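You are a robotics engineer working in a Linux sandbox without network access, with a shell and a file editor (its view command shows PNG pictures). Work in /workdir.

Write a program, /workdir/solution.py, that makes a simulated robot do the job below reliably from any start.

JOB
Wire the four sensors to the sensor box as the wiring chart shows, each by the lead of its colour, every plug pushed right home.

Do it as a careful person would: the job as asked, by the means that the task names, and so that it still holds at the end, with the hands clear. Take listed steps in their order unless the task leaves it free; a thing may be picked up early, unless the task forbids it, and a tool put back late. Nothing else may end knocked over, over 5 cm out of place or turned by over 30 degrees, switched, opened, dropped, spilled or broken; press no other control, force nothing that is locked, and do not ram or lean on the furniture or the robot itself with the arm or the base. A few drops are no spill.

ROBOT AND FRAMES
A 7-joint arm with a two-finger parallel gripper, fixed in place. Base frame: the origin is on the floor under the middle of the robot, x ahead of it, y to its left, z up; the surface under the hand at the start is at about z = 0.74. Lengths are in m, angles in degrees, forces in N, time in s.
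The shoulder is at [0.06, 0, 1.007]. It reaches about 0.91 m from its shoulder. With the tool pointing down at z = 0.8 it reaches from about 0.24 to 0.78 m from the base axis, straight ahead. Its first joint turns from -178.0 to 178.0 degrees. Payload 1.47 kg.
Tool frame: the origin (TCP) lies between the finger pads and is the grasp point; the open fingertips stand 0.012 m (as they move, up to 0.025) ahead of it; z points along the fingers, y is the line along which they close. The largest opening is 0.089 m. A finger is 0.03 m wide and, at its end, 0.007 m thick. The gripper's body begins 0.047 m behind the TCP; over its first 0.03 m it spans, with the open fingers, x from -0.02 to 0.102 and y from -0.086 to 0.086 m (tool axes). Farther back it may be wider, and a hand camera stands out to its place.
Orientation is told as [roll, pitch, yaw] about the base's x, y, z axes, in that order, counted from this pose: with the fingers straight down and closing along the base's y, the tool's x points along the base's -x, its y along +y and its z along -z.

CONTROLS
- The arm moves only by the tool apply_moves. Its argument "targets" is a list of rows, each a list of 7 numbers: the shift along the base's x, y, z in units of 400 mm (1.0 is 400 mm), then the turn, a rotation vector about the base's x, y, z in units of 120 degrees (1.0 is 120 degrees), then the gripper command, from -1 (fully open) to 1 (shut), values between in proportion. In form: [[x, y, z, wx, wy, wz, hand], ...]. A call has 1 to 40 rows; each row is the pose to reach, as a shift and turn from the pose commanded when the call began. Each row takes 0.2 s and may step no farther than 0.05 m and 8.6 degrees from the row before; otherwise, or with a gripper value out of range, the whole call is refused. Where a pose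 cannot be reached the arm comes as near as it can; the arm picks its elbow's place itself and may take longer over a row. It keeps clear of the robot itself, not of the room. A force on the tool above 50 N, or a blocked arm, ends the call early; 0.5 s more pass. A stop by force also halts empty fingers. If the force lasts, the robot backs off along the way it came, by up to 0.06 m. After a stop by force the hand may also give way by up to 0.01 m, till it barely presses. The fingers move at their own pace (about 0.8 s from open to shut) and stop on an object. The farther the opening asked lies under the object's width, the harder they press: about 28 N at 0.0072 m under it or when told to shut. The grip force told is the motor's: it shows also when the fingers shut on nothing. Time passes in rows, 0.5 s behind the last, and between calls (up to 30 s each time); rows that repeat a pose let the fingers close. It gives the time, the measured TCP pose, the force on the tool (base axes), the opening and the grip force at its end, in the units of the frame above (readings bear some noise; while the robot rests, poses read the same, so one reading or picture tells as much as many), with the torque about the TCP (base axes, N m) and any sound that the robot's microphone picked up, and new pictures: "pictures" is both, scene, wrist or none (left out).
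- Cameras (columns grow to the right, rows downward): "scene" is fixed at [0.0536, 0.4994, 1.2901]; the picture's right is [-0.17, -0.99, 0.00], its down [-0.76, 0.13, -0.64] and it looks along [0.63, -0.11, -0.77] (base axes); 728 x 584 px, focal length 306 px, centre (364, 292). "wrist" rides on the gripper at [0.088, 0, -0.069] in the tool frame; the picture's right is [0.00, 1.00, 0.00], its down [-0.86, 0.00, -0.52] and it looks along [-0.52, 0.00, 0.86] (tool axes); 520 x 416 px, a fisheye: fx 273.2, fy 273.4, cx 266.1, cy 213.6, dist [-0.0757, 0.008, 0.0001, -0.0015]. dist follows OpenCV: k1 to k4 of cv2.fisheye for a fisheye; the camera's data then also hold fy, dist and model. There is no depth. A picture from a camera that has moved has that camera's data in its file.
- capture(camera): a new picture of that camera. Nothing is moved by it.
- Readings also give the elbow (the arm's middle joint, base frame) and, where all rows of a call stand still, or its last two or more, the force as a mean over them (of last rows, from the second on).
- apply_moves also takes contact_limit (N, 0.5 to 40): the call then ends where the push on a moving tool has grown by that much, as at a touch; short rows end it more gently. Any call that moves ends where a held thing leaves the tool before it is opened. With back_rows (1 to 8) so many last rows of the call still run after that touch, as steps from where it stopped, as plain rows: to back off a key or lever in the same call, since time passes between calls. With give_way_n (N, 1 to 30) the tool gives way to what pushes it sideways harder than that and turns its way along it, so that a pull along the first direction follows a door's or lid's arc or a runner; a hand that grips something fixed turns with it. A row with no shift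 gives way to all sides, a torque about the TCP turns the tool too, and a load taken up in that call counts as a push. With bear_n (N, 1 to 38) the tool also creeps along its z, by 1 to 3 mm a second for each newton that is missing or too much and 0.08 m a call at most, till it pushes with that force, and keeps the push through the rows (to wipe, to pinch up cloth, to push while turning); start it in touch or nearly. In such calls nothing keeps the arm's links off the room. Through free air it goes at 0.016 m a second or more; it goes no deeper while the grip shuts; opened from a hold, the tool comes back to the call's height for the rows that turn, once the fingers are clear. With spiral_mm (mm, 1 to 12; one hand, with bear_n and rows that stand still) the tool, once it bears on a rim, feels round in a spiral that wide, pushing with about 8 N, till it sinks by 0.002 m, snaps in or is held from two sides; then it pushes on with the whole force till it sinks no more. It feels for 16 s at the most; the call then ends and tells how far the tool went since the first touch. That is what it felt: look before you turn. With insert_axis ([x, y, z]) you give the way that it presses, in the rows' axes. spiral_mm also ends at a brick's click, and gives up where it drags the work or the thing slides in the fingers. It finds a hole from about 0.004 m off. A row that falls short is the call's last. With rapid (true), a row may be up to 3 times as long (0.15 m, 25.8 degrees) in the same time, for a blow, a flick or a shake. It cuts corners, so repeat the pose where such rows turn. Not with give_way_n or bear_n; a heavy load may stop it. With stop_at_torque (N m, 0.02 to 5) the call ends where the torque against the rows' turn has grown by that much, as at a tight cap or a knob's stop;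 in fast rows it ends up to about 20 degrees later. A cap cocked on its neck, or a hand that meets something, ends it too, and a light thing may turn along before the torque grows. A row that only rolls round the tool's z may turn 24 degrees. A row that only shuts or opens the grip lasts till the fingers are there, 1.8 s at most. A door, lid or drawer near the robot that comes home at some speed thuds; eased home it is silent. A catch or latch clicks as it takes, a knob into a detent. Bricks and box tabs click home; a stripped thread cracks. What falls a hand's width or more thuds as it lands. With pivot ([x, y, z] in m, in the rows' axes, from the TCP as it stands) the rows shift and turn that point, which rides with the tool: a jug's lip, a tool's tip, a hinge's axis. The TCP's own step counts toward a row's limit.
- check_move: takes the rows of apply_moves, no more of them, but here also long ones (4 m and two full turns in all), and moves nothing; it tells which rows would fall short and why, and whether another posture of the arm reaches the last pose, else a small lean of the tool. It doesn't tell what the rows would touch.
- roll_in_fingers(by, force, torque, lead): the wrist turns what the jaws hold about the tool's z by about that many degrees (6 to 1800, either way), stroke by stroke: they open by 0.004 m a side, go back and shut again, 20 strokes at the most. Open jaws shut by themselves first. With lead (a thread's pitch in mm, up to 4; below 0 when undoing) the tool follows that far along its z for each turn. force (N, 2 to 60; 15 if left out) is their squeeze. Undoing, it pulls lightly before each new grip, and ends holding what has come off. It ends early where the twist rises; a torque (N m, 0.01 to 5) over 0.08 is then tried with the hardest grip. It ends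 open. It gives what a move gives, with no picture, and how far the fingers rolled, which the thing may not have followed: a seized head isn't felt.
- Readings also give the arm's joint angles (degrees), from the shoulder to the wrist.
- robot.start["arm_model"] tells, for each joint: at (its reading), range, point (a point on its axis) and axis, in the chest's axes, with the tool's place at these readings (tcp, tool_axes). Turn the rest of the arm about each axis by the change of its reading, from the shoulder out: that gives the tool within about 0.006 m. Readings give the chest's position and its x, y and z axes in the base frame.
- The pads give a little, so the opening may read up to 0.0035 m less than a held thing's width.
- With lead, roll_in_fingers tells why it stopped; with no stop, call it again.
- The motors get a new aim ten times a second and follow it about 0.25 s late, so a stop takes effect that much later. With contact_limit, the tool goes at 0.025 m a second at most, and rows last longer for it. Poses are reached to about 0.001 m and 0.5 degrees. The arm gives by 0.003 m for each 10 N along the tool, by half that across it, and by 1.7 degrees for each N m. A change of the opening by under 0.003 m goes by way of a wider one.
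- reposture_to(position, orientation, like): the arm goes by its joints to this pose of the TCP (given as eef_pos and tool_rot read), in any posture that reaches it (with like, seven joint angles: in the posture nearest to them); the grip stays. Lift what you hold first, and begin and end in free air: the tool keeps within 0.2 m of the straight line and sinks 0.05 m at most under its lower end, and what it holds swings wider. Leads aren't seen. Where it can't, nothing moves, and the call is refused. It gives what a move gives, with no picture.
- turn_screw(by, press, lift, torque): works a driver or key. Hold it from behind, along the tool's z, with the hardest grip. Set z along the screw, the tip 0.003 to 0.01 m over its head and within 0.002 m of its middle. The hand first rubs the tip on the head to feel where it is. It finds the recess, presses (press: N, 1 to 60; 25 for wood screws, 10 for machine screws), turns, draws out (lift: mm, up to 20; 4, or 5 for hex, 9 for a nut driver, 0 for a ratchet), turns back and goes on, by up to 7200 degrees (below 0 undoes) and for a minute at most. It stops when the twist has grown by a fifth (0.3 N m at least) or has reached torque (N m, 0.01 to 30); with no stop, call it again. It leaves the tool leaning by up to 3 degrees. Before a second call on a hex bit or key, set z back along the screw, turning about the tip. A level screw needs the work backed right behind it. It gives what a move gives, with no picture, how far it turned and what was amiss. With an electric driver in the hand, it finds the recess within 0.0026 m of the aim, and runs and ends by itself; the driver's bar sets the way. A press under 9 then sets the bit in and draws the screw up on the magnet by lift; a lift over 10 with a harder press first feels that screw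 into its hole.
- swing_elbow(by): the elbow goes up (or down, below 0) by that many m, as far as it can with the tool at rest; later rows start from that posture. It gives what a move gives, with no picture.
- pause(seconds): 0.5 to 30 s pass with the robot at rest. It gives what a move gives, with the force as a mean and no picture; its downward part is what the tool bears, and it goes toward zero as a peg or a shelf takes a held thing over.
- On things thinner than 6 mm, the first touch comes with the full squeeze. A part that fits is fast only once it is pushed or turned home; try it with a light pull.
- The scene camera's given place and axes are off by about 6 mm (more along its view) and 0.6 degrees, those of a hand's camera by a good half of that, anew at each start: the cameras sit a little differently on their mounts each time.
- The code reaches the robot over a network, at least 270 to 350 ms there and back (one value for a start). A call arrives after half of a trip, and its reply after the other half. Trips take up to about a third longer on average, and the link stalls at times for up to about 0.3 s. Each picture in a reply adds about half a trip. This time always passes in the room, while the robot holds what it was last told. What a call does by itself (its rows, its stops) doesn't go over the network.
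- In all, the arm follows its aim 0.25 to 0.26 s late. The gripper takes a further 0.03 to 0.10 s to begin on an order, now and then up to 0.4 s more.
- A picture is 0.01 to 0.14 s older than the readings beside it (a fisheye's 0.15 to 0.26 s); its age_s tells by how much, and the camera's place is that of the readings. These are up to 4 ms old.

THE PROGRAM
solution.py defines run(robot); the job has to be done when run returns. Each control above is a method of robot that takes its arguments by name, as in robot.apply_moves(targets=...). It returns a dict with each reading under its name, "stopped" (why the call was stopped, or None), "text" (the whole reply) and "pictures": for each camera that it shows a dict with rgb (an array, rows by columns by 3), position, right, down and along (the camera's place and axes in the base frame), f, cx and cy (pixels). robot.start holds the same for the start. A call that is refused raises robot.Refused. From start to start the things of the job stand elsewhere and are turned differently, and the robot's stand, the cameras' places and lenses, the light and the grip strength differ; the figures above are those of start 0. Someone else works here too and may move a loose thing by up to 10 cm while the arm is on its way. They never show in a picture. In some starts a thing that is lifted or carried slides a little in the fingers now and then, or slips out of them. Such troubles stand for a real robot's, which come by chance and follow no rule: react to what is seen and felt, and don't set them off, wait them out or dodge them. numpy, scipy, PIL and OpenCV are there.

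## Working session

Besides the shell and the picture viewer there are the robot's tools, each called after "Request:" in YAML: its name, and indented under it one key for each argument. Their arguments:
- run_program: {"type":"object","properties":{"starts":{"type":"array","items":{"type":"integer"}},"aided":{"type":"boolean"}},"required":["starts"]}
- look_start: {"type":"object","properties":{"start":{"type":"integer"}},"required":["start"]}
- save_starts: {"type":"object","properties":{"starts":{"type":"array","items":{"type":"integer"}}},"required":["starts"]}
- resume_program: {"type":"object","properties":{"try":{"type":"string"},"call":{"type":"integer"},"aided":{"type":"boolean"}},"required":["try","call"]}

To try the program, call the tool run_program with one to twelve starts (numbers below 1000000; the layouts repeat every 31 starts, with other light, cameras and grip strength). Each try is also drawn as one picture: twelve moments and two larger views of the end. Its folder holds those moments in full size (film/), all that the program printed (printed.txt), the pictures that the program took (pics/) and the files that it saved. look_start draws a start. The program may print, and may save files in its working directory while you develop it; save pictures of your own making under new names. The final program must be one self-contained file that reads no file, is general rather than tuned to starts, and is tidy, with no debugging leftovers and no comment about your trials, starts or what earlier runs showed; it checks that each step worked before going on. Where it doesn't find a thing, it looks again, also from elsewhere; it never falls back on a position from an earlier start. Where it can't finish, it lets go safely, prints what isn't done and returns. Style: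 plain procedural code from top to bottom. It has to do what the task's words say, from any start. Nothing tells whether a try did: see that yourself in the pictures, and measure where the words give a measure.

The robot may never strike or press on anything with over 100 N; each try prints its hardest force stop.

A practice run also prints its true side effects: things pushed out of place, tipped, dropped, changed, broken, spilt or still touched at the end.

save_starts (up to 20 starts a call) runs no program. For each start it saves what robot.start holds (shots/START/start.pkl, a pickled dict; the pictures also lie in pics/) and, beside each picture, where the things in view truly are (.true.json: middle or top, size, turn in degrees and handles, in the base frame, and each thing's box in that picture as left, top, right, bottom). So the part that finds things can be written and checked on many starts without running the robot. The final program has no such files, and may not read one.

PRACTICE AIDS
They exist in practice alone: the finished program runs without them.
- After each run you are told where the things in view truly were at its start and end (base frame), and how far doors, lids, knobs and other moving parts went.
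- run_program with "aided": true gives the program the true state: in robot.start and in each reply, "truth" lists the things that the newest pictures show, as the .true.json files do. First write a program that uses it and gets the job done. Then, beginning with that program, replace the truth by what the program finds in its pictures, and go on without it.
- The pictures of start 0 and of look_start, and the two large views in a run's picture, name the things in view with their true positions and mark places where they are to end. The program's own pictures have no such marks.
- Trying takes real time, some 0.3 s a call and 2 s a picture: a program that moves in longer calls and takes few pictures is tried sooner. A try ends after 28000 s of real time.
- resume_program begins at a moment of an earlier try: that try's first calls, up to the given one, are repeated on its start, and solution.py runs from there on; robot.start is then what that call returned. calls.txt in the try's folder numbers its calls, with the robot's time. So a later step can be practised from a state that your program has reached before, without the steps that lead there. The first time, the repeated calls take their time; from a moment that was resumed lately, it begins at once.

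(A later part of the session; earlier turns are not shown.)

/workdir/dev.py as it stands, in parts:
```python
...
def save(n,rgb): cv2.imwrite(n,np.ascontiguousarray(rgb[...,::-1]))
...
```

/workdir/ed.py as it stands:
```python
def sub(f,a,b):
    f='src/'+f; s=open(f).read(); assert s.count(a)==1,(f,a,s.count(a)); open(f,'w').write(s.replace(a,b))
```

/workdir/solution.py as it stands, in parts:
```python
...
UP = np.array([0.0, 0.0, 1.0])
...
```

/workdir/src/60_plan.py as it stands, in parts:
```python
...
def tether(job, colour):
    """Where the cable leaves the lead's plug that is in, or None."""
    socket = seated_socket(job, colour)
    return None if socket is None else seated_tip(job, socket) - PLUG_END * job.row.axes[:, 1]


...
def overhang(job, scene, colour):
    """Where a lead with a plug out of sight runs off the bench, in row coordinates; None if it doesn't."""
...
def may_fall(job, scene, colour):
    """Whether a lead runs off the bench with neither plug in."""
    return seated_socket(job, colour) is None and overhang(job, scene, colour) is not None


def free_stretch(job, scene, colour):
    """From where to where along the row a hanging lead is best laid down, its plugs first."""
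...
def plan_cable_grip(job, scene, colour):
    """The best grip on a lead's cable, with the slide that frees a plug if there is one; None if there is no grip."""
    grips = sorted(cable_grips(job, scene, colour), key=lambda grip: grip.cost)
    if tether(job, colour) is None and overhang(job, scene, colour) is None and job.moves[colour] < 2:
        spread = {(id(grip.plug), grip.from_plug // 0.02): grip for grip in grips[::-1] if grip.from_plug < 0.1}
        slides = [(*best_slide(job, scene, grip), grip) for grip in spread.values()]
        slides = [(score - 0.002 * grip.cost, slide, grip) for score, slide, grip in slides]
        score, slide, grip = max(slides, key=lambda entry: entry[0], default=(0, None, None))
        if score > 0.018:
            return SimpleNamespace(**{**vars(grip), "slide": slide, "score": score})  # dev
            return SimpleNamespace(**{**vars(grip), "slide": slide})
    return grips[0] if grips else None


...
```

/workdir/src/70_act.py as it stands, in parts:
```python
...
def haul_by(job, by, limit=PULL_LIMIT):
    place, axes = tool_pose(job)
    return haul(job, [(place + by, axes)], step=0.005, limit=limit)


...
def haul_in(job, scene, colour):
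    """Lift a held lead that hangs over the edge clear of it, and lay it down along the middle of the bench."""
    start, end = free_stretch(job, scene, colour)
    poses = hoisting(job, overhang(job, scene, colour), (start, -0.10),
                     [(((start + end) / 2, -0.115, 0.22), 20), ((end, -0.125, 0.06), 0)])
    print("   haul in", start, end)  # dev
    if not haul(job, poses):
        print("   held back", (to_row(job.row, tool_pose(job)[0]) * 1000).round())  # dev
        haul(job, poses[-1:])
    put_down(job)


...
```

View /workdir/v/a.png

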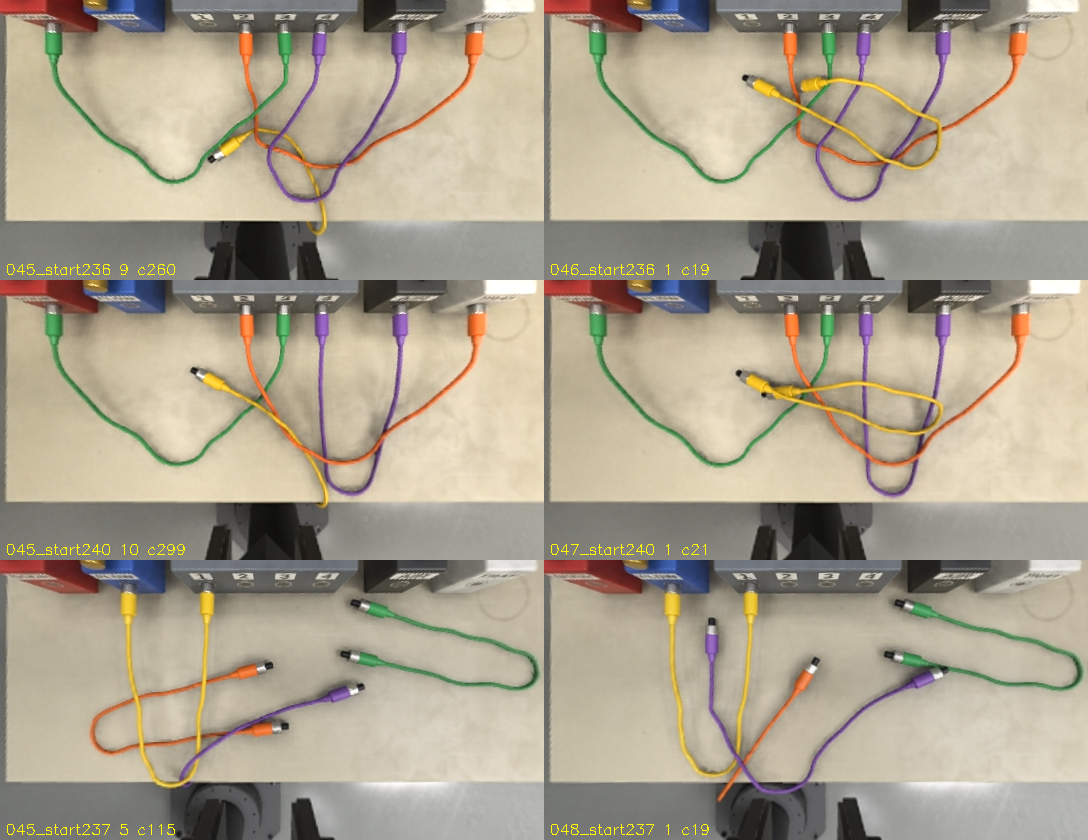

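```bash
cd /workdir && python3 - <<'E'
from ed import sub
sub('70_act.py','''    start, end = free_stretch(job, scene, colour)
''','''    haul_by(job, 0.08 * UP)
    start, end = free_stretch(job, scene, colour)
''')
sub('60_plan.py','''    if tether(job, colour) is None and overhang(job, scene, colour) is None and job.moves[colour] < 2:''','''    if tether(job, colour) is None and not may_fall(job, scene, colour) and job.moves[colour] < 2:''')
E
./build.sh final && cp solution.py final_049.py && cp -r src src_049 && diff final_044.py solution.py; awk 'length>120' solution.py | wc -l; grep -n "print(\|# dev\|open(" solution.py; python3 -m pyflakes solution.py 2>&1 | head; wc -l solution.py
```

```text
8c8
< any other is pressed again from behind.
---
> any other is pressed again from behind, as are all that may have been tugged at.
825c825
<     """Whether the views show the lead's plug in this socket, with no gap."""
---
>     """Whether the views show the lead's plug in this socket, with no gap; a small one is overruled by a press."""
830c830
<     return plug.score > 0.35 and offset[1] > -0.0025
---
>     return plug.score > 0.35 and offset[1] > (-0.005 if socket in job.pressed else -0.0025)
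1060a1061,1075
> def may_fall(job, scene, colour):
>     """Whether a lead runs off the bench with neither plug in."""
>     return seated_socket(job, colour) is None and overhang(job, scene, colour) is not None
> 
> 
> def free_stretch(job, scene, colour):
>     """From where to where along the row a hanging lead is best laid down, its plugs first."""
>     def room(start):
>         spots = np.array([(share * start, depth, 0) for share in (1, 0.75, 0.5) for depth in (-0.08, -0.12, -0.16)])
>         return room_for_plug(job, scene, colour, spots, level(0)).mean()
> 
>     start = max((-0.22, -0.18, -0.14, 0.14, 0.18, 0.22), key=room)
>     return start, start - 0.30 * np.sign(start)
> 
> 
1151c1166
<     if tether(job, colour) is None and overhang(job, scene, colour) is None and job.moves[colour] < 2:
---
>     if tether(job, colour) is None and not may_fall(job, scene, colour) and job.moves[colour] < 2:
1241c1256
<         rank += 1.5 * job.setbacks[colour] - 15 * (count[colour] == 0 and overhang(job, scene, colour) is not None)
---
>         rank += 1.5 * job.setbacks[colour] - 15 * may_fall(job, scene, colour)
1297a1313,1325
> def haul(job, poses, step=0.025, limit=PULL_LIMIT):
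>     """Move through poses unless a cable holds the hand back; such a tug may draw plugs that are in out a little."""
>     arrived = move(job, poses, step=step, contact_limit=limit)
>     if not arrived:
>         job.tugged |= set(job.plugged)
>     return arrived
> 
> 
> def haul_by(job, by, limit=PULL_LIMIT):
>     place, axes = tool_pose(job)
>     return haul(job, [(place + by, axes)], step=0.005, limit=limit)
> 
> 
1318c1346
<         if shift(job, (0.19 - to_row(job.row, tool_pose(job)[0])[2]) * UP, step=0.005, contact_limit=3):
---
>         if haul_by(job, (0.19 - to_row(job.row, tool_pose(job)[0])[2]) * UP, limit=3):
1389c1417
<     return move(job, [*poses, (goal, hand_axes(heading, lean))], step=0.025, contact_limit=PULL_LIMIT)
---
>     return haul(job, [*poses, (goal, hand_axes(heading, lean))])
1392,1393c1420,1421
< def carry_hanging(job, held, landing, goal):
<     """Lift the whole lead clear, land its other plug, and lay the cable on the way to the goal."""
---
> def hoisting(job, lift, over, onward):
>     """Poses that lift a lead at one spot of the row till it hangs, bring it over another, and go on by (spot, lean)."""
1397,1398d1424
<     lift = (to_row(job.row, place)[0], -0.11) if landing.edge is None else landing.edge
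<     over = landing.tip + [0, HANG_BEHIND + 0.01 * min(job.setbacks[held.colour], 4), 0]
1400,1401c1426
<                 ((*over[:2], 0.54), 1, 45), ((*over[:2], 0.43), 1, 40),
<                 (((over[0] + landing.bend[0]) / 2, -0.12, 0.31), 1, 30), ((landing.bend[0], -0.15, 0.20), 1, held.lean)]
---
>                 ((*over, 0.54), 1, 45), ((*over, 0.43), 1, 40)] + [(spot, 1, tilt) for spot, tilt in onward]
1403c1428,1436
<     return move(job, [(place + 0.06 * UP, axes), *poses, goal], step=0.025, contact_limit=PULL_LIMIT)
---
>     return [(place + 0.06 * UP, axes), *poses]
> 
> 
> def carry_hanging(job, held, landing, goal):
>     """Lift the whole lead clear, land its other plug, and lay the cable on the way to the goal."""
>     lift = (to_row(job.row, tool_pose(job)[0])[0], -0.11) if landing.edge is None else landing.edge
>     over = landing.tip[:2] + [0, HANG_BEHIND + 0.01 * min(job.setbacks[held.colour], 4)]
>     onward = [(((over[0] + landing.bend[0]) / 2, -0.12, 0.31), 30), ((landing.bend[0], -0.15, 0.20), held.lean)]
>     return haul(job, [*hoisting(job, lift, over, onward), goal])
1429c1462,1473
<         move(job, [(spot + 0.06 * UP, hand_axes(heading + turn, lean))], step=0.025, contact_limit=PULL_LIMIT)
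---
>         haul(job, [(spot + 0.06 * UP, hand_axes(heading + turn, lean))])
>     put_down(job)
> 
> 
> def haul_in(job, scene, colour):
>     """Lift a held lead that hangs over the edge clear of it, and lay it down along the middle of the bench."""
>     haul_by(job, 0.08 * UP)
>     start, end = free_stretch(job, scene, colour)
>     poses = hoisting(job, overhang(job, scene, colour), (start, -0.10),
>                      [(((start + end) / 2, -0.115, 0.22), 20), ((end, -0.125, 0.06), 0)])
>     if not haul(job, poses):
>         haul(job, poses[-1:])
1446a1491,1492
>     elif may_fall(job, scene, grip.colour):
>         haul_in(job, scene, grip.colour)
1449c1495
<         shift(job, grip.slide, step=0.005, contact_limit=PULL_LIMIT)
---
>         haul_by(job, grip.slide)
1556a1603,1604
>             job.tugged.discard(socket)
>             job.pressed.add(socket)
1638c1686,1687
<         to_press = [socket for socket in doubtful if job.presses[socket] < 1 + all_in]
---
>         suspect = sorted(job.tugged.union(doubtful)) if all_in else doubtful
>         to_press = [socket for socket in suspect if job.presses[socket] < 1 + all_in]
1672c1721,1722
<                           plugged={}, unsure=set(), missed=[], presses=Counter(), setbacks=Counter(), moves=Counter())
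---
>                           plugged={}, unsure=set(), tugged=set(), pressed=set(), missed=[], presses=Counter(),
>                           setbacks=Counter(), moves=Counter())
0
1716:        print(f"The hand could not be withdrawn: {refusal}")
1731:        print(f"Not finished: {reason}. Without a plug: {named(empty) or 'no socket'}.")
1733:    print("All four sensors are wired to the box.")
python3.13: No module named pyflakes
1733 solution.py
```

Request:
run_program:
  starts: [263,264,265,266,267,268,269,270,271,272,273,274]
  aided: false

```text
start 263: the program ran to its end; ended at 1785 s after 572 calls; force stops 0; side effects: none; picture: runs/049_start263/film.png
truly, at the start (base frame, m): green lead middle [0.541, 0.33, 0.744]; green plug middle [0.46, 0.401, 0.747], turned -121.0 degrees; green plug middle [0.483, 0.441, 0.747], turned 60.0 degrees; yellow lead middle [0.56, 0.266, 0.743]; yellow plug middle [0.433, 0.278, 0.747], turned 81.0 degrees; yellow plug middle [0.445, 0.322, 0.748], turned -14.0 degrees; purple lead middle [0.174, 0.51, 0.743]; purple plug middle [0.27, 0.424, 0.747], turned 60.0 degrees; purple plug middle [0.294, 0.463, 0.747], turned 61.0 degrees; orange lead middle [0.232, 0.572, 0.743]; orange plug middle [0.344, 0.51, 0.747], turned 73.0 degrees; orange plug middle [0.359, 0.553, 0.747], turned 72.0 degrees
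truly, at the end (base frame, m): green lead middle [0.287, 0.513, 0.76]; green plug middle [0.278, 0.667, 0.78], turned 136.0 degrees; green plug middle [0.458, 0.486, 0.781], turned -136.0 degrees; yellow lead middle [0.281, 0.49, 0.759]; yellow plug middle [0.337, 0.607, 0.781], turned 165.0 degrees; yellow plug middle [0.4, 0.545, 0.779], turned 19.0 degrees; purple lead middle [0.441, 0.366, 0.759]; purple plug middle [0.55, 0.394, 0.781], turned 129.0 degrees; purple plug middle [0.489, 0.456, 0.78], turned 135.0 degrees; orange lead middle [0.441, 0.355, 0.76]; orange plug middle [0.61, 0.335, 0.78], turned 142.0 degrees; orange plug middle [0.429, 0.515, 0.779], turned -136.0 degrees; blue case middle [0.679, 0.148, 0.748], turned -42.0 degrees; orange case middle [0.764, 0.233, 0.748], turned -49.0 degrees
truly, parts that move: brown mailer left inner wall turns from 90 (shut) to 0 (open) degrees: -0 at the start, -0 to -0 on the way, -0 at the end; brown mailer left wall top turns from 90 (shut) to 0 (open) degrees: -0 at the start, -0 to -0 on the way, -0 at the end
All four sensors are wired to the box.

start 264: the program ran to its end; ended at 1058 s after 385 calls; force stops 0; side effects: none; picture: runs/049_start264/film.png
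truly, at the start (base frame, m): green lead middle [0.678, 0.24, 0.743]; green plug middle [0.566, 0.286, 0.747], turned -113.0 degrees; green plug middle [0.582, 0.329, 0.747], turned 70.0 degrees; yellow lead middle [0.643, 0.139, 0.743]; yellow plug middle [0.521, 0.178, 0.747], turned 66.0 degrees; yellow plug middle [0.543, 0.218, 0.747], turned 63.0 degrees; purple lead middle [0.276, 0.401, 0.743]; purple plug middle [0.362, 0.307, 0.747], turned 54.0 degrees; purple plug middle [0.39, 0.344, 0.747], turned 55.0 degrees; orange lead middle [0.396, 0.505, 0.743]; orange plug middle [0.459, 0.393, 0.747], turned 42.0 degrees; orange plug middle [0.494, 0.422, 0.747], turned 40.0 degrees
truly, at the end (base frame, m): green lead middle [0.397, 0.398, 0.757]; green plug middle [0.384, 0.56, 0.78], turned -85.0 degrees; green plug middle [0.565, 0.38, 0.78], turned 137.0 degrees; yellow lead middle [0.391, 0.378, 0.768]; yellow plug middle [0.444, 0.5, 0.78], turned -45.0 degrees; yellow plug middle [0.506, 0.439, 0.78], turned -45.0 degrees; purple lead middle [0.538, 0.232, 0.763]; purple plug middle [0.656, 0.288, 0.78], turned 120.0 degrees; purple plug middle [0.595, 0.35, 0.78], turned 133.0 degrees; orange lead middle [0.55, 0.243, 0.77]; orange plug middle [0.716, 0.228, 0.781], turned 35.0 degrees; orange plug middle [0.535, 0.409, 0.78], turned -16.0 degrees; blue case middle [0.785, 0.042, 0.748], turned -42.0 degrees; orange case middle [0.87, 0.127, 0.748], turned -49.0 degrees
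truly, parts that move: brown mailer left inner wall turns from 90 (shut) to 0 (open) degrees: -0 at the start, -0 to -0 on the way, -0 at the end; brown mailer left wall top turns from 90 (shut) to 0 (open) degrees: -0 at the start, -0 to -0 on the way, -0 at the end
All four sensors are wired to the box.

start 265: the program ran to its end; ended at 851 s after 271 calls; force stops 0; side effects: none; picture: runs/049_start265/film.png
truly, at the start (base frame, m): green lead middle [0.557, 0.258, 0.743]; green plug middle [0.438, 0.307, 0.747], turned -125.0 degrees; green plug middle [0.463, 0.346, 0.747], turned 59.0 degrees; yellow lead middle [0.5, 0.159, 0.743]; yellow plug middle [0.394, 0.231, 0.747], turned 50.0 degrees; yellow plug middle [0.426, 0.264, 0.747], turned 46.0 degrees; purple lead middle [0.226, 0.379, 0.743]; purple plug middle [0.314, 0.286, 0.747], turned 55.0 degrees; purple plug middle [0.342, 0.323, 0.747], turned 56.0 degrees; orange lead middle [0.239, 0.535, 0.743]; orange plug middle [0.336, 0.452, 0.747], turned 62.0 degrees; orange plug middle [0.359, 0.492, 0.747], turned 61.0 degrees
truly, at the end (base frame, m): green lead middle [0.292, 0.429, 0.766]; green plug middle [0.278, 0.596, 0.78], turned 142.0 degrees; green plug middle [0.459, 0.415, 0.78], turned 179.0 degrees; yellow lead middle [0.279, 0.42, 0.76]; yellow plug middle [0.338, 0.536, 0.78], turned -137.0 degrees; yellow plug middle [0.399, 0.474, 0.78], turned 138.0 degrees; purple lead middle [0.431, 0.268, 0.759]; purple plug middle [0.55, 0.324, 0.78], turned 134.0 degrees; purple plug middle [0.488, 0.385, 0.779], turned -146.0 degrees; orange lead middle [0.446, 0.279, 0.759]; orange plug middle [0.61, 0.264, 0.78], turned 132.0 degrees; orange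 plug middle [0.429, 0.445, 0.78], turned 135.0 degrees; blue case middle [0.679, 0.078, 0.748], turned -42.0 degrees; orange case middle [0.764, 0.163, 0.748], turned -49.0 degrees
truly, parts that move: brown mailer left inner wall turns from 90 (shut) to 0 (open) degrees: -0 at the start, -0 to -0 on the way, -0 at the end; brown mailer left wall top turns from 90 (shut) to 0 (open) degrees: -0 at the start, -0 to -0 on the way, -0 at the end
All four sensors are wired to the box.

start 266: the program ran to its end; ended at 1354 s after 491 calls; force stops 0; side effects: none; picture: runs/049_start266/film.png
truly, at the start (base frame, m): green lead middle [0.582, 0.172, 0.744]; green plug middle [0.472, 0.239, 0.747], turned 51.0 degrees; green plug middle [0.497, 0.267, 0.747], turned 49.0 degrees; yellow lead middle [0.587, 0.103, 0.744]; yellow plug middle [0.458, 0.102, 0.747], turned 81.0 degrees; yellow plug middle [0.468, 0.146, 0.747], turned -100.0 degrees; purple lead middle [0.226, 0.335, 0.743]; purple plug middle [0.3, 0.23, 0.747], turned 47.0 degrees; purple plug middle [0.332, 0.263, 0.747], turned 48.0 degrees; orange lead middle [0.336, 0.391, 0.743]; orange plug middle [0.413, 0.288, 0.747], turned 50.0 degrees; orange plug middle [0.444, 0.322, 0.747], turned 48.0 degrees
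truly, at the end (base frame, m): green lead middle [0.335, 0.318, 0.766]; green plug middle [0.313, 0.49, 0.78], turned -94.0 degrees; green plug middle [0.494, 0.309, 0.781], turned 143.0 degrees; yellow lead middle [0.342, 0.298, 0.762]; yellow plug middle [0.373, 0.43, 0.78], turned -72.0 degrees; yellow plug middle [0.434, 0.369, 0.781], turned 151.0 degrees; purple lead middle [0.474, 0.156, 0.759]; purple plug middle [0.585, 0.218, 0.779], turned -129.0 degrees; purple plug middle [0.524, 0.279, 0.781], turned 132.0 degrees; orange lead middle [0.482, 0.172, 0.76]; orange plug middle [0.646, 0.157, 0.781], turned 120.0 degrees; orange plug middle [0.465, 0.338, 0.78], turned 135.0 degrees; blue case middle [0.714, -0.028, 0.748], turned -42.0 degrees; orange case middle [0.799, 0.057, 0.748], turned -49.0 degrees
truly, parts that move: brown mailer left inner wall turns from 90 (shut) to 0 (open) degrees: -0 at the start, -0 to -0 on the way, -0 at the end; brown mailer left wall top turns from 90 (shut) to 0 (open) degrees: -0 at the start, -0 to -0 on the way, -0 at the end
All four sensors are wired to the box.

start 267: the program ran to its end; ended at 987 s after 326 calls; force stops 0; side effects: none; picture: runs/049_start267/film.png
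truly, at the start (base frame, m): green lead middle [0.566, 0.204, 0.743]; green plug middle [0.445, 0.247, 0.747], turned -123.0 degrees; green plug middle [0.468, 0.287, 0.747], turned 62.0 degrees; yellow lead middle [0.416, 0.169, 0.743]; yellow plug middle [0.305, 0.234, 0.747], turned 53.0 degrees; yellow plug middle [0.335, 0.269, 0.747], turned 50.0 degrees; purple lead middle [0.179, 0.463, 0.743]; purple plug middle [0.206, 0.339, 0.747], turned 24.0 degrees; purple plug middle [0.249, 0.354, 0.747], turned 27.0 degrees; orange lead middle [0.179, 0.541, 0.745]; orange plug middle [0.24, 0.429, 0.748], turned 22.0 degrees; orange plug middle [0.282, 0.462, 0.747], turned 41.0 degrees
truly, at the end (base frame, m): green lead middle [0.258, 0.394, 0.761]; green plug middle [0.243, 0.561, 0.78], turned -40.0 degrees; green plug middle [0.423, 0.38, 0.78], turned 135.0 degrees; yellow lead middle [0.244, 0.384, 0.761]; yellow plug middle [0.303, 0.501, 0.78], turned -41.0 degrees; yellow plug middle [0.364, 0.439, 0.781], turned 145.0 degrees; purple lead middle [0.396, 0.233, 0.761]; purple plug middle [0.515, 0.288, 0.78], turned -43.0 degrees; purple plug middle [0.453, 0.35, 0.78], turned 54.0 degrees; orange lead middle [0.409, 0.245, 0.76]; orange plug middle [0.575, 0.228, 0.78], turned -63.0 degrees; orange plug middle [0.394, 0.409, 0.78], turned 136.0 degrees; blue case middle [0.643, 0.042, 0.748], turned -42.0 degrees; orange case middle [0.728, 0.127, 0.748], turned -49.0 degrees
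truly, parts that move: brown mailer left inner wall turns from 90 (shut) to 0 (open) degrees: -0 at the start, -0 to -0 on the way, -0 at the end; brown mailer left wall top turns from 90 (shut) to 0 (open) degrees: -0 at the start, -0 to -0 on the way, -0 at the end
All four sensors are wired to the box.

start 268: the program ran to its end; ended at 936 s after 304 calls; force stops 0; side effects: none; picture: runs/049_start268/film.png
truly, at the start (base frame, m): green lead middle [0.694, 0.113, 0.745]; green plug middle [0.631, 0.224, 0.747], turned 21.0 degrees; green plug middle [0.678, 0.242, 0.747], turned 13.0 degrees; yellow lead middle [0.706, 0.085, 0.745]; yellow plug middle [0.578, 0.111, 0.748], turned 66.0 degrees; yellow plug middle [0.601, 0.154, 0.748], turned -19.0 degrees; purple lead middle [0.303, 0.418, 0.745]; purple plug middle [0.377, 0.311, 0.748], turned -66.0 degrees; purple plug middle [0.399, 0.34, 0.748], turned 16.0 degrees; orange lead middle [0.396, 0.354, 0.743]; orange plug middle [0.496, 0.273, 0.747], turned -119.0 degrees; orange plug middle [0.518, 0.314, 0.747], turned 60.0 degrees
truly, at the end (base frame, m): green lead middle [0.439, 0.371, 0.765]; green plug middle [0.419, 0.525, 0.78], turned -47.0 degrees; green plug middle [0.599, 0.345, 0.78], turned 131.0 degrees; yellow lead middle [0.433, 0.351, 0.766]; yellow plug middle [0.541, 0.404, 0.78], turned -44.0 degrees; yellow plug middle [0.479, 0.465, 0.78], turned -45.0 degrees; purple lead middle [0.573, 0.198, 0.76]; purple plug middle [0.691, 0.253, 0.78], turned -42.0 degrees; purple plug middle [0.63, 0.315, 0.78], turned 150.0 degrees; orange lead middle [0.585, 0.208, 0.767]; orange plug middle [0.751, 0.193, 0.78], turned 133.0 degrees; orange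 plug middle [0.57, 0.374, 0.78], turned 129.0 degrees; blue case middle [0.82, 0.007, 0.748], turned -42.0 degrees; orange case middle [0.905, 0.092, 0.748], turned -49.0 degrees
truly, parts that move: brown mailer left inner wall turns from 90 (shut) to 0 (open) degrees: -0 at the start, -0 to -0 on the way, -0 at the end
All four sensors are wired to the box.

start 269: the program ran to its end; ended at 1088 s after 389 calls; force stops 0; side effects: none; picture: runs/049_start269/film.png
truly, at the start (base frame, m): green lead middle [0.558, 0.286, 0.743]; green plug middle [0.45, 0.356, 0.747], turned -134.0 degrees; green plug middle [0.481, 0.39, 0.747], turned 48.0 degrees; yellow lead middle [0.434, 0.32, 0.743]; yellow plug middle [0.386, 0.41, 0.747], turned 52.0 degrees; yellow plug middle [0.415, 0.446, 0.747], turned 51.0 degrees; purple lead middle [0.172, 0.57, 0.743]; purple plug middle [0.23, 0.456, 0.747], turned 39.0 degrees; purple plug middle [0.267, 0.484, 0.747], turned 40.0 degrees; orange lead middle [0.247, 0.603, 0.743]; orange plug middle [0.326, 0.503, 0.747], turned 51.0 degrees; orange plug middle [0.357, 0.537, 0.747], turned 50.0 degrees
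truly, at the end (base frame, m): green lead middle [0.294, 0.499, 0.761]; green plug middle [0.278, 0.666, 0.78], turned 152.0 degrees; green plug middle [0.459, 0.486, 0.78], turned 165.0 degrees; yellow lead middle [0.343, 0.473, 0.792]; yellow plug middle [0.399, 0.545, 0.78], turned -177.0 degrees; yellow plug middle [0.338, 0.606, 0.779], turned 145.0 degrees; purple lead middle [0.432, 0.339, 0.759]; purple plug middle [0.55, 0.395, 0.78], turned -45.0 degrees; purple plug middle [0.489, 0.456, 0.78], turned 109.0 degrees; orange lead middle [0.45, 0.347, 0.763]; orange plug middle [0.61, 0.335, 0.78], turned 135.0 degrees; orange plug middle [0.429, 0.515, 0.78], turned 132.0 degrees; blue case middle [0.679, 0.148, 0.748], turned -42.0 degrees; orange case middle [0.764, 0.233, 0.748], turned -49.0 degrees
truly, parts that move: brown mailer left inner wall turns from 90 (shut) to 0 (open) degrees: -0 at the start, -0 to -0 on the way, -0 at the end; brown mailer left wall top turns from 90 (shut) to 0 (open) degrees: -0 at the start, -0 to -0 on the way, -0 at the end
All four sensors are wired to the box.

start 270: the program ran to its end; ended at 1389 s after 464 calls; force stops 0; side effects: none; picture: runs/049_start270/film.png
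truly, at the start (base frame, m): green lead middle [0.524, 0.25, 0.744]; green plug middle [0.483, 0.371, 0.747], turned 6.0 degrees; green plug middle [0.528, 0.379, 0.747], turned 11.0 degrees; yellow lead middle [0.524, 0.204, 0.745]; yellow plug middle [0.424, 0.279, 0.747], turned -138.0 degrees; yellow plug middle [0.454, 0.315, 0.748], turned -125.0 degrees; purple lead middle [0.265, 0.543, 0.745]; purple plug middle [0.335, 0.437, 0.747], turned -137.0 degrees; purple plug middle [0.368, 0.467, 0.747], turned -135.0 degrees; orange lead middle [0.339, 0.506, 0.743]; orange plug middle [0.409, 0.399, 0.747], turned 47.0 degrees; orange plug middle [0.443, 0.431, 0.747], turned 45.0 degrees; blue case middle [0.75, 0.078, 0.748], turned -42.0 degrees
truly, at the end (base frame, m): green lead middle [0.363, 0.429, 0.764]; green plug middle [0.349, 0.596, 0.78], turned -46.0 degrees; green plug middle [0.529, 0.415, 0.78], turned 140.0 degrees; yellow lead middle [0.385, 0.4, 0.76]; yellow plug middle [0.408, 0.536, 0.78], turned 136.0 degrees; yellow plug middle [0.47, 0.474, 0.78], turned 138.0 degrees; purple lead middle [0.502, 0.268, 0.76]; purple plug middle [0.621, 0.324, 0.781], turned 45.0 degrees; purple plug middle [0.559, 0.385, 0.781], turned 82.0 degrees; orange lead middle [0.515, 0.278, 0.766]; orange plug middle [0.681, 0.264, 0.78], turned 135.0 degrees; orange plug middle [0.5, 0.445, 0.78], turned 130.0 degrees; blue case middle [0.75, 0.078, 0.748], turned -42.0 degrees; orange case middle [0.834, 0.163, 0.748], turned -49.0 degrees
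truly, parts that move: brown mailer left inner wall turns from 90 (shut) to 0 (open) degrees: -0 at the start, -0 to -0 on the way, -0 at the end; brown mailer left outer wall turns from 90 (shut) to 0 (open) degrees: -0 at the start, -0 to -0 on the way, -0 at the end; brown mailer left wall top turns from 90 (shut) to 0 (open) degrees: -0 at the start, -0 to -0 on the way, -0 at the end
All four sensors are wired to the box.

start 271: the program ran to its end; ended at 1496 s after 524 calls; force stops 0; side effects: none; picture: runs/049_start271/film.png
truly, at the start (base frame, m): green lead middle [0.499, 0.219, 0.744]; green plug middle [0.402, 0.303, 0.747], turned -137.0 degrees; green plug middle [0.427, 0.322, 0.747], turned -134.0 degrees; yellow lead middle [0.467, 0.165, 0.744]; yellow plug middle [0.348, 0.205, 0.747], turned 65.0 degrees; yellow plug middle [0.357, 0.228, 0.747], turned 71.0 degrees; purple lead middle [0.251, 0.425, 0.752]; purple plug middle [0.333, 0.339, 0.747], turned -135.0 degrees; purple plug middle [0.366, 0.373, 0.747], turned 45.0 degrees; orange lead middle [0.125, 0.521, 0.743]; orange plug middle [0.232, 0.451, 0.747], turned -130.0 degrees; orange plug middle [0.25, 0.493, 0.747], turned 69.0 degrees
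truly, at the end (base frame, m): green lead middle [0.222, 0.43, 0.762]; green plug middle [0.207, 0.596, 0.781], turned 144.0 degrees; green plug middle [0.388, 0.415, 0.78], turned 137.0 degrees; yellow lead middle [0.213, 0.416, 0.762]; yellow plug middle [0.267, 0.536, 0.78], turned 141.0 degrees; yellow plug middle [0.329, 0.474, 0.78], turned 139.0 degrees; purple lead middle [0.365, 0.269, 0.755]; purple plug middle [0.418, 0.385, 0.78], turned -42.0 degrees; purple plug middle [0.479, 0.324, 0.781], turned 132.0 degrees; orange lead middle [0.37, 0.284, 0.767]; orange plug middle [0.359, 0.445, 0.78], turned -44.0 degrees; orange plug middle [0.539, 0.264, 0.78], turned -46.0 degrees; blue case middle [0.608, 0.078, 0.748], turned -42.0 degrees; orange case middle [0.693, 0.163, 0.748], turned -49.0 degrees
truly, parts that move: brown mailer left inner wall turns from 90 (shut) to 0 (open) degrees: -0 at the start, -0 to -0 on the way, -0 at the end; brown mailer left wall top turns from 90 (shut) to 0 (open) degrees: -0 at the start, -0 to -0 on the way, -0 at the end
All four sensors are wired to the box.

start 272: the program ran to its end; ended at 988 s after 337 calls; force stops 0; side effects: none; picture: runs/049_start272/film.png
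truly, at the start (base frame, m): green lead middle [0.694, 0.142, 0.743]; green plug middle [0.582, 0.204, 0.747], turned -132.0 degrees; green plug middle [0.611, 0.239, 0.747], turned 52.0 degrees; yellow lead middle [0.583, 0.118, 0.743]; yellow plug middle [0.466, 0.169, 0.747], turned 60.0 degrees; yellow plug middle [0.491, 0.207, 0.747], turned 57.0 degrees; purple lead middle [0.323, 0.347, 0.743]; purple plug middle [0.389, 0.237, 0.747], turned 43.0 degrees; purple plug middle [0.423, 0.268, 0.747], turned 44.0 degrees; orange lead middle [0.308, 0.472, 0.743]; orange plug middle [0.394, 0.377, 0.747], turned 55.0 degrees; orange plug middle [0.422, 0.414, 0.747], turned 53.0 degrees
truly, at the end (base frame, m): green lead middle [0.364, 0.358, 0.766]; green plug middle [0.349, 0.525, 0.78], turned -44.0 degrees; green plug middle [0.529, 0.344, 0.781], turned -59.0 degrees; yellow lead middle [0.352, 0.347, 0.761]; yellow plug middle [0.409, 0.465, 0.78], turned -130.0 degrees; yellow plug middle [0.47, 0.404, 0.781], turned 144.0 degrees; purple lead middle [0.505, 0.194, 0.76]; purple plug middle [0.621, 0.253, 0.78], turned 134.0 degrees; purple plug middle [0.559, 0.315, 0.78], turned 134.0 degrees; orange lead middle [0.515, 0.209, 0.761]; orange plug middle [0.681, 0.193, 0.78], turned 38.0 degrees; orange plug middle [0.5, 0.374, 0.78], turned 135.0 degrees; blue case middle [0.75, 0.007, 0.748], turned -42.0 degrees; orange case middle [0.834, 0.092, 0.748], turned -49.0 degrees
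truly, parts that move: brown mailer left inner wall turns from 90 (shut) to 0 (open) degrees: -0 at the start, -0 to -0 on the way, -0 at the end; brown mailer left wall top turns from 90 (shut) to 0 (open) degrees: -0 at the start, -0 to -0 on the way, -0 at the end
All four sensors are wired to the box.

start 273: the program ran to its end; ended at 1203 s after 431 calls; force stops 0; side effects: none; picture: runs/049_start273/film.png
truly, at the start (base frame, m): green lead middle [0.494, 0.271, 0.743]; green plug middle [0.378, 0.325, 0.747], turned -128.0 degrees; green plug middle [0.404, 0.363, 0.747], turned 56.0 degrees; yellow lead middle [0.432, 0.115, 0.743]; yellow plug middle [0.352, 0.216, 0.747], turned 32.0 degrees; yellow plug middle [0.393, 0.237, 0.747], turned 29.0 degrees; purple lead middle [0.171, 0.424, 0.743]; purple plug middle [0.226, 0.309, 0.747], turned 37.0 degrees; purple plug middle [0.264, 0.336, 0.747], turned 39.0 degrees; orange lead middle [0.266, 0.51, 0.743]; orange plug middle [0.318, 0.394, 0.747], turned 33.0 degrees; orange plug middle [0.357, 0.418, 0.747], turned 32.0 degrees; wiring chart middle [0.593, 0.544, 0.873], turned -39.0 degrees
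truly, at the end (base frame, m): green lead middle [0.258, 0.396, 0.759]; green plug middle [0.242, 0.561, 0.78], turned -87.0 degrees; green plug middle [0.424, 0.379, 0.78], turned 138.0 degrees; yellow lead middle [0.252, 0.376, 0.769]; yellow plug middle [0.303, 0.501, 0.78], turned -45.0 degrees; yellow plug middle [0.364, 0.439, 0.78], turned -45.0 degrees; purple lead middle [0.399, 0.231, 0.759]; purple plug middle [0.515, 0.288, 0.78], turned -39.0 degrees; purple plug middle [0.453, 0.35, 0.781], turned 55.0 degrees; orange lead middle [0.409, 0.241, 0.767]; orange plug middle [0.575, 0.228, 0.78], turned 68.0 degrees; orange plug middle [0.394, 0.409, 0.779], turned 152.0 degrees; blue case middle [0.643, 0.042, 0.748], turned -42.0 degrees; orange case middle [0.728, 0.127, 0.748], turned -49.0 degrees
truly, parts that move: brown mailer left inner wall turns from 90 (shut) to 0 (open) degrees: -0 at the start, -0 to -0 on the way, -0 at the end; brown mailer left wall top turns from 90 (shut) to 0 (open) degrees: -0 at the start, -0 to -0 on the way, -0 at the end
All four sensors are wired to the box.

start 274: the program ran to its end; ended at 1092 s after 322 calls; force stops 0; side effects: none; picture: runs/049_start274/film.png
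truly, at the start (base frame, m): green lead middle [0.62, 0.186, 0.743]; green plug middle [0.519, 0.261, 0.747], turned -144.0 degrees; green plug middle [0.548, 0.294, 0.747], turned 43.0 degrees; yellow lead middle [0.536, 0.138, 0.743]; yellow plug middle [0.427, 0.216, 0.747], turned -136.0 degrees; yellow plug middle [0.467, 0.238, 0.747], turned -133.0 degrees; purple lead middle [0.191, 0.466, 0.743]; purple plug middle [0.258, 0.357, 0.747], turned 43.0 degrees; purple plug middle [0.292, 0.388, 0.747], turned -145.0 degrees; orange lead middle [0.357, 0.485, 0.743]; orange plug middle [0.4, 0.366, 0.747], turned 28.0 degrees; orange plug middle [0.441, 0.386, 0.747], turned 27.0 degrees
truly, at the end (base frame, m): green lead middle [0.328, 0.394, 0.764]; green plug middle [0.313, 0.561, 0.78], turned 174.0 degrees; green plug middle [0.494, 0.38, 0.781], turned 150.0 degrees; yellow lead middle [0.344, 0.369, 0.761]; yellow plug middle [0.373, 0.5, 0.78], turned 137.0 degrees; yellow plug middle [0.435, 0.439, 0.78], turned -44.0 degrees; purple lead middle [0.456, 0.247, 0.759]; purple plug middle [0.585, 0.289, 0.78], turned -132.0 degrees; purple plug middle [0.524, 0.35, 0.78], turned 136.0 degrees; orange lead middle [0.488, 0.242, 0.76]; orange plug middle [0.645, 0.228, 0.781], turned 133.0 degrees; orange plug middle [0.465, 0.409, 0.78], turned 136.0 degrees; blue case middle [0.714, 0.042, 0.748], turned -42.0 degrees; orange case middle [0.799, 0.127, 0.748], turned -49.0 degrees
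truly, parts that move: brown mailer left inner wall turns from 90 (shut) to 0 (open) degrees: -0 at the start, -0 to -0 on the way, -0 at the end; brown mailer left wall top turns from 90 (shut) to 0 (open) degrees: -0 at the start, -0 to -0 on the way, -0 at the end
All four sensors are wired to the box.
```

```bash
cd /workdir && cat > depth2.py <<'E'
import numpy as np
def report(D):
    want=[{0,4},{1,2},{5,6},{3,7}]; places=np.array([0,85,172,214,256,298,385,470])
    for s,(c,p) in D.items():
        r=(np.array(p)-c); d=r.sum(1)/2**.5*1000-82.7; a=(r[:,0]-r[:,1])/2**.5*1000+649.3
        k=np.abs(a[:,None]-places).argmin(1)
        print(s,'sockets right:',all(set(k[2*i:2*i+2])==w for i,w in enumerate(want)),'off centre max',np.abs(a-places[k]).max().round(1),'depth',np.round(d,1)+0)
if __name__=='__main__': report({
263:((.679,.148),[(.278,.667),(.458,.486),(.337,.607),(.4,.545),(.55,.394),(.489,.456),(.61,.335),(.429,.515)]),
264:((.785,.042),[(.384,.56),(.565,.38),(.444,.5),(.506,.439),(.656,.288),(.595,.35),(.716,.228),(.535,.409)]),
265:((.679,.078),[(.278,.596),(.459,.415),(.338,.536),(.399,.474),(.55,.324),(.488,.385),(.61,.264),(.429,.445)]),
266:((.714,-.028),[(.313,.49),(.494,.309),(.373,.43),(.434,.369),(.585,.218),(.524,.279),(.646,.157),(.465,.338)]),
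267:((.643,.042),[(.243,.561),(.423,.38),(.303,.501),(.364,.439),(.515,.288),(.453,.35),(.575,.228),(.394,.409)]),
268:((.82,.007),[(.419,.525),(.599,.345),(.541,.404),(.479,.465),(.691,.253),(.63,.315),(.751,.193),(.57,.374)]),
269:((.679,.148),[(.278,.666),(.459,.486),(.399,.545),(.338,.606),(.55,.395),(.489,.456),(.61,.335),(.429,.515)]),
270:((.75,.078),[(.349,.596),(.529,.415),(.408,.536),(.47,.474),(.621,.324),(.559,.385),(.681,.264),(.5,.445)]),
271:((.608,.078),[(.207,.596),(.388,.415),(.267,.536),(.329,.474),(.418,.385),(.479,.324),(.359,.445),(.539,.264)]),
272:((.75,.007),[(.349,.525),(.529,.344),(.409,.465),(.47,.404),(.621,.253),(.559,.315),(.681,.193),(.5,.374)]),
273:((.643,.042),[(.242,.561),(.424,.379),(.303,.501),(.364,.439),(.515,.288),(.453,.35),(.575,.228),(.394,.409)]),
274:((.714,.042),[(.313,.561),(.494,.38),(.373,.5),(.435,.439),(.585,.289),(.524,.35),(.645,.228),(.465,.409)]),
})
E
python3 depth2.py; python3 - <<'E'
from PIL import Image, ImageDraw
import glob
W=Image.new('RGB',(3*520,4*260))
for k,s in enumerate(range(263,275)):
    f=sorted(glob.glob(f'/workdir/runs/049_start{s}/pics/*_wrist.png'))[-2]
    im=Image.open(f).convert('RGB').crop((0,0,520,260)); ImageDraw.Draw(im).text((4,4),str(s),fill=(255,255,0)); W.paste(im,(520*(k%3),260*(k//3)))
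W.save('/workdir/v/ends.png')
E
cmp solution.py final_049.py && cmp solution.py runs/049_start263/solution.py && echo same
```

```text
263 sockets right: True off centre max 2.1 depth [0.7 0.  0.  0.7 0.  0.7 0.7 0. ]
264 sockets right: True off centre max 1.3 depth [0.  0.7 0.  0.7 0.  0.7 0.  0. ]
265 sockets right: True off centre max 1.0 depth [ 0.   0.   0.  -0.7  0.  -0.7  0.   0. ]
266 sockets right: True off centre max 1.4 depth [0. 0. 0. 0. 0. 0. 0. 0.]
267 sockets right: True off centre max 1.3 depth [1.4 0.7 1.4 0.7 0.7 0.7 0.7 0.7]
268 sockets right: True off centre max 2.0 depth [0.  0.  0.7 0.  0.  0.7 0.  0. ]
269 sockets right: True off centre max 1.7 depth [0.  0.7 0.  0.  0.7 0.7 0.7 0. ]
270 sockets right: True off centre max 1.4 depth [ 0.  -0.7 -0.7 -0.7  0.  -0.7  0.   0. ]
271 sockets right: True off centre max 1.0 depth [0.  0.  0.  0.  0.  0.  0.7 0. ]
272 sockets right: True off centre max 1.5 depth [ 0.  -0.7  0.   0.   0.   0.   0.   0. ]
273 sockets right: True off centre max 1.2 depth [0.7 0.7 1.4 0.7 0.7 0.7 0.7 0.7]
274 sockets right: True off centre max 1.6 depth [0.7 0.7 0.  0.7 0.7 0.7 0.  0.7]
same
```

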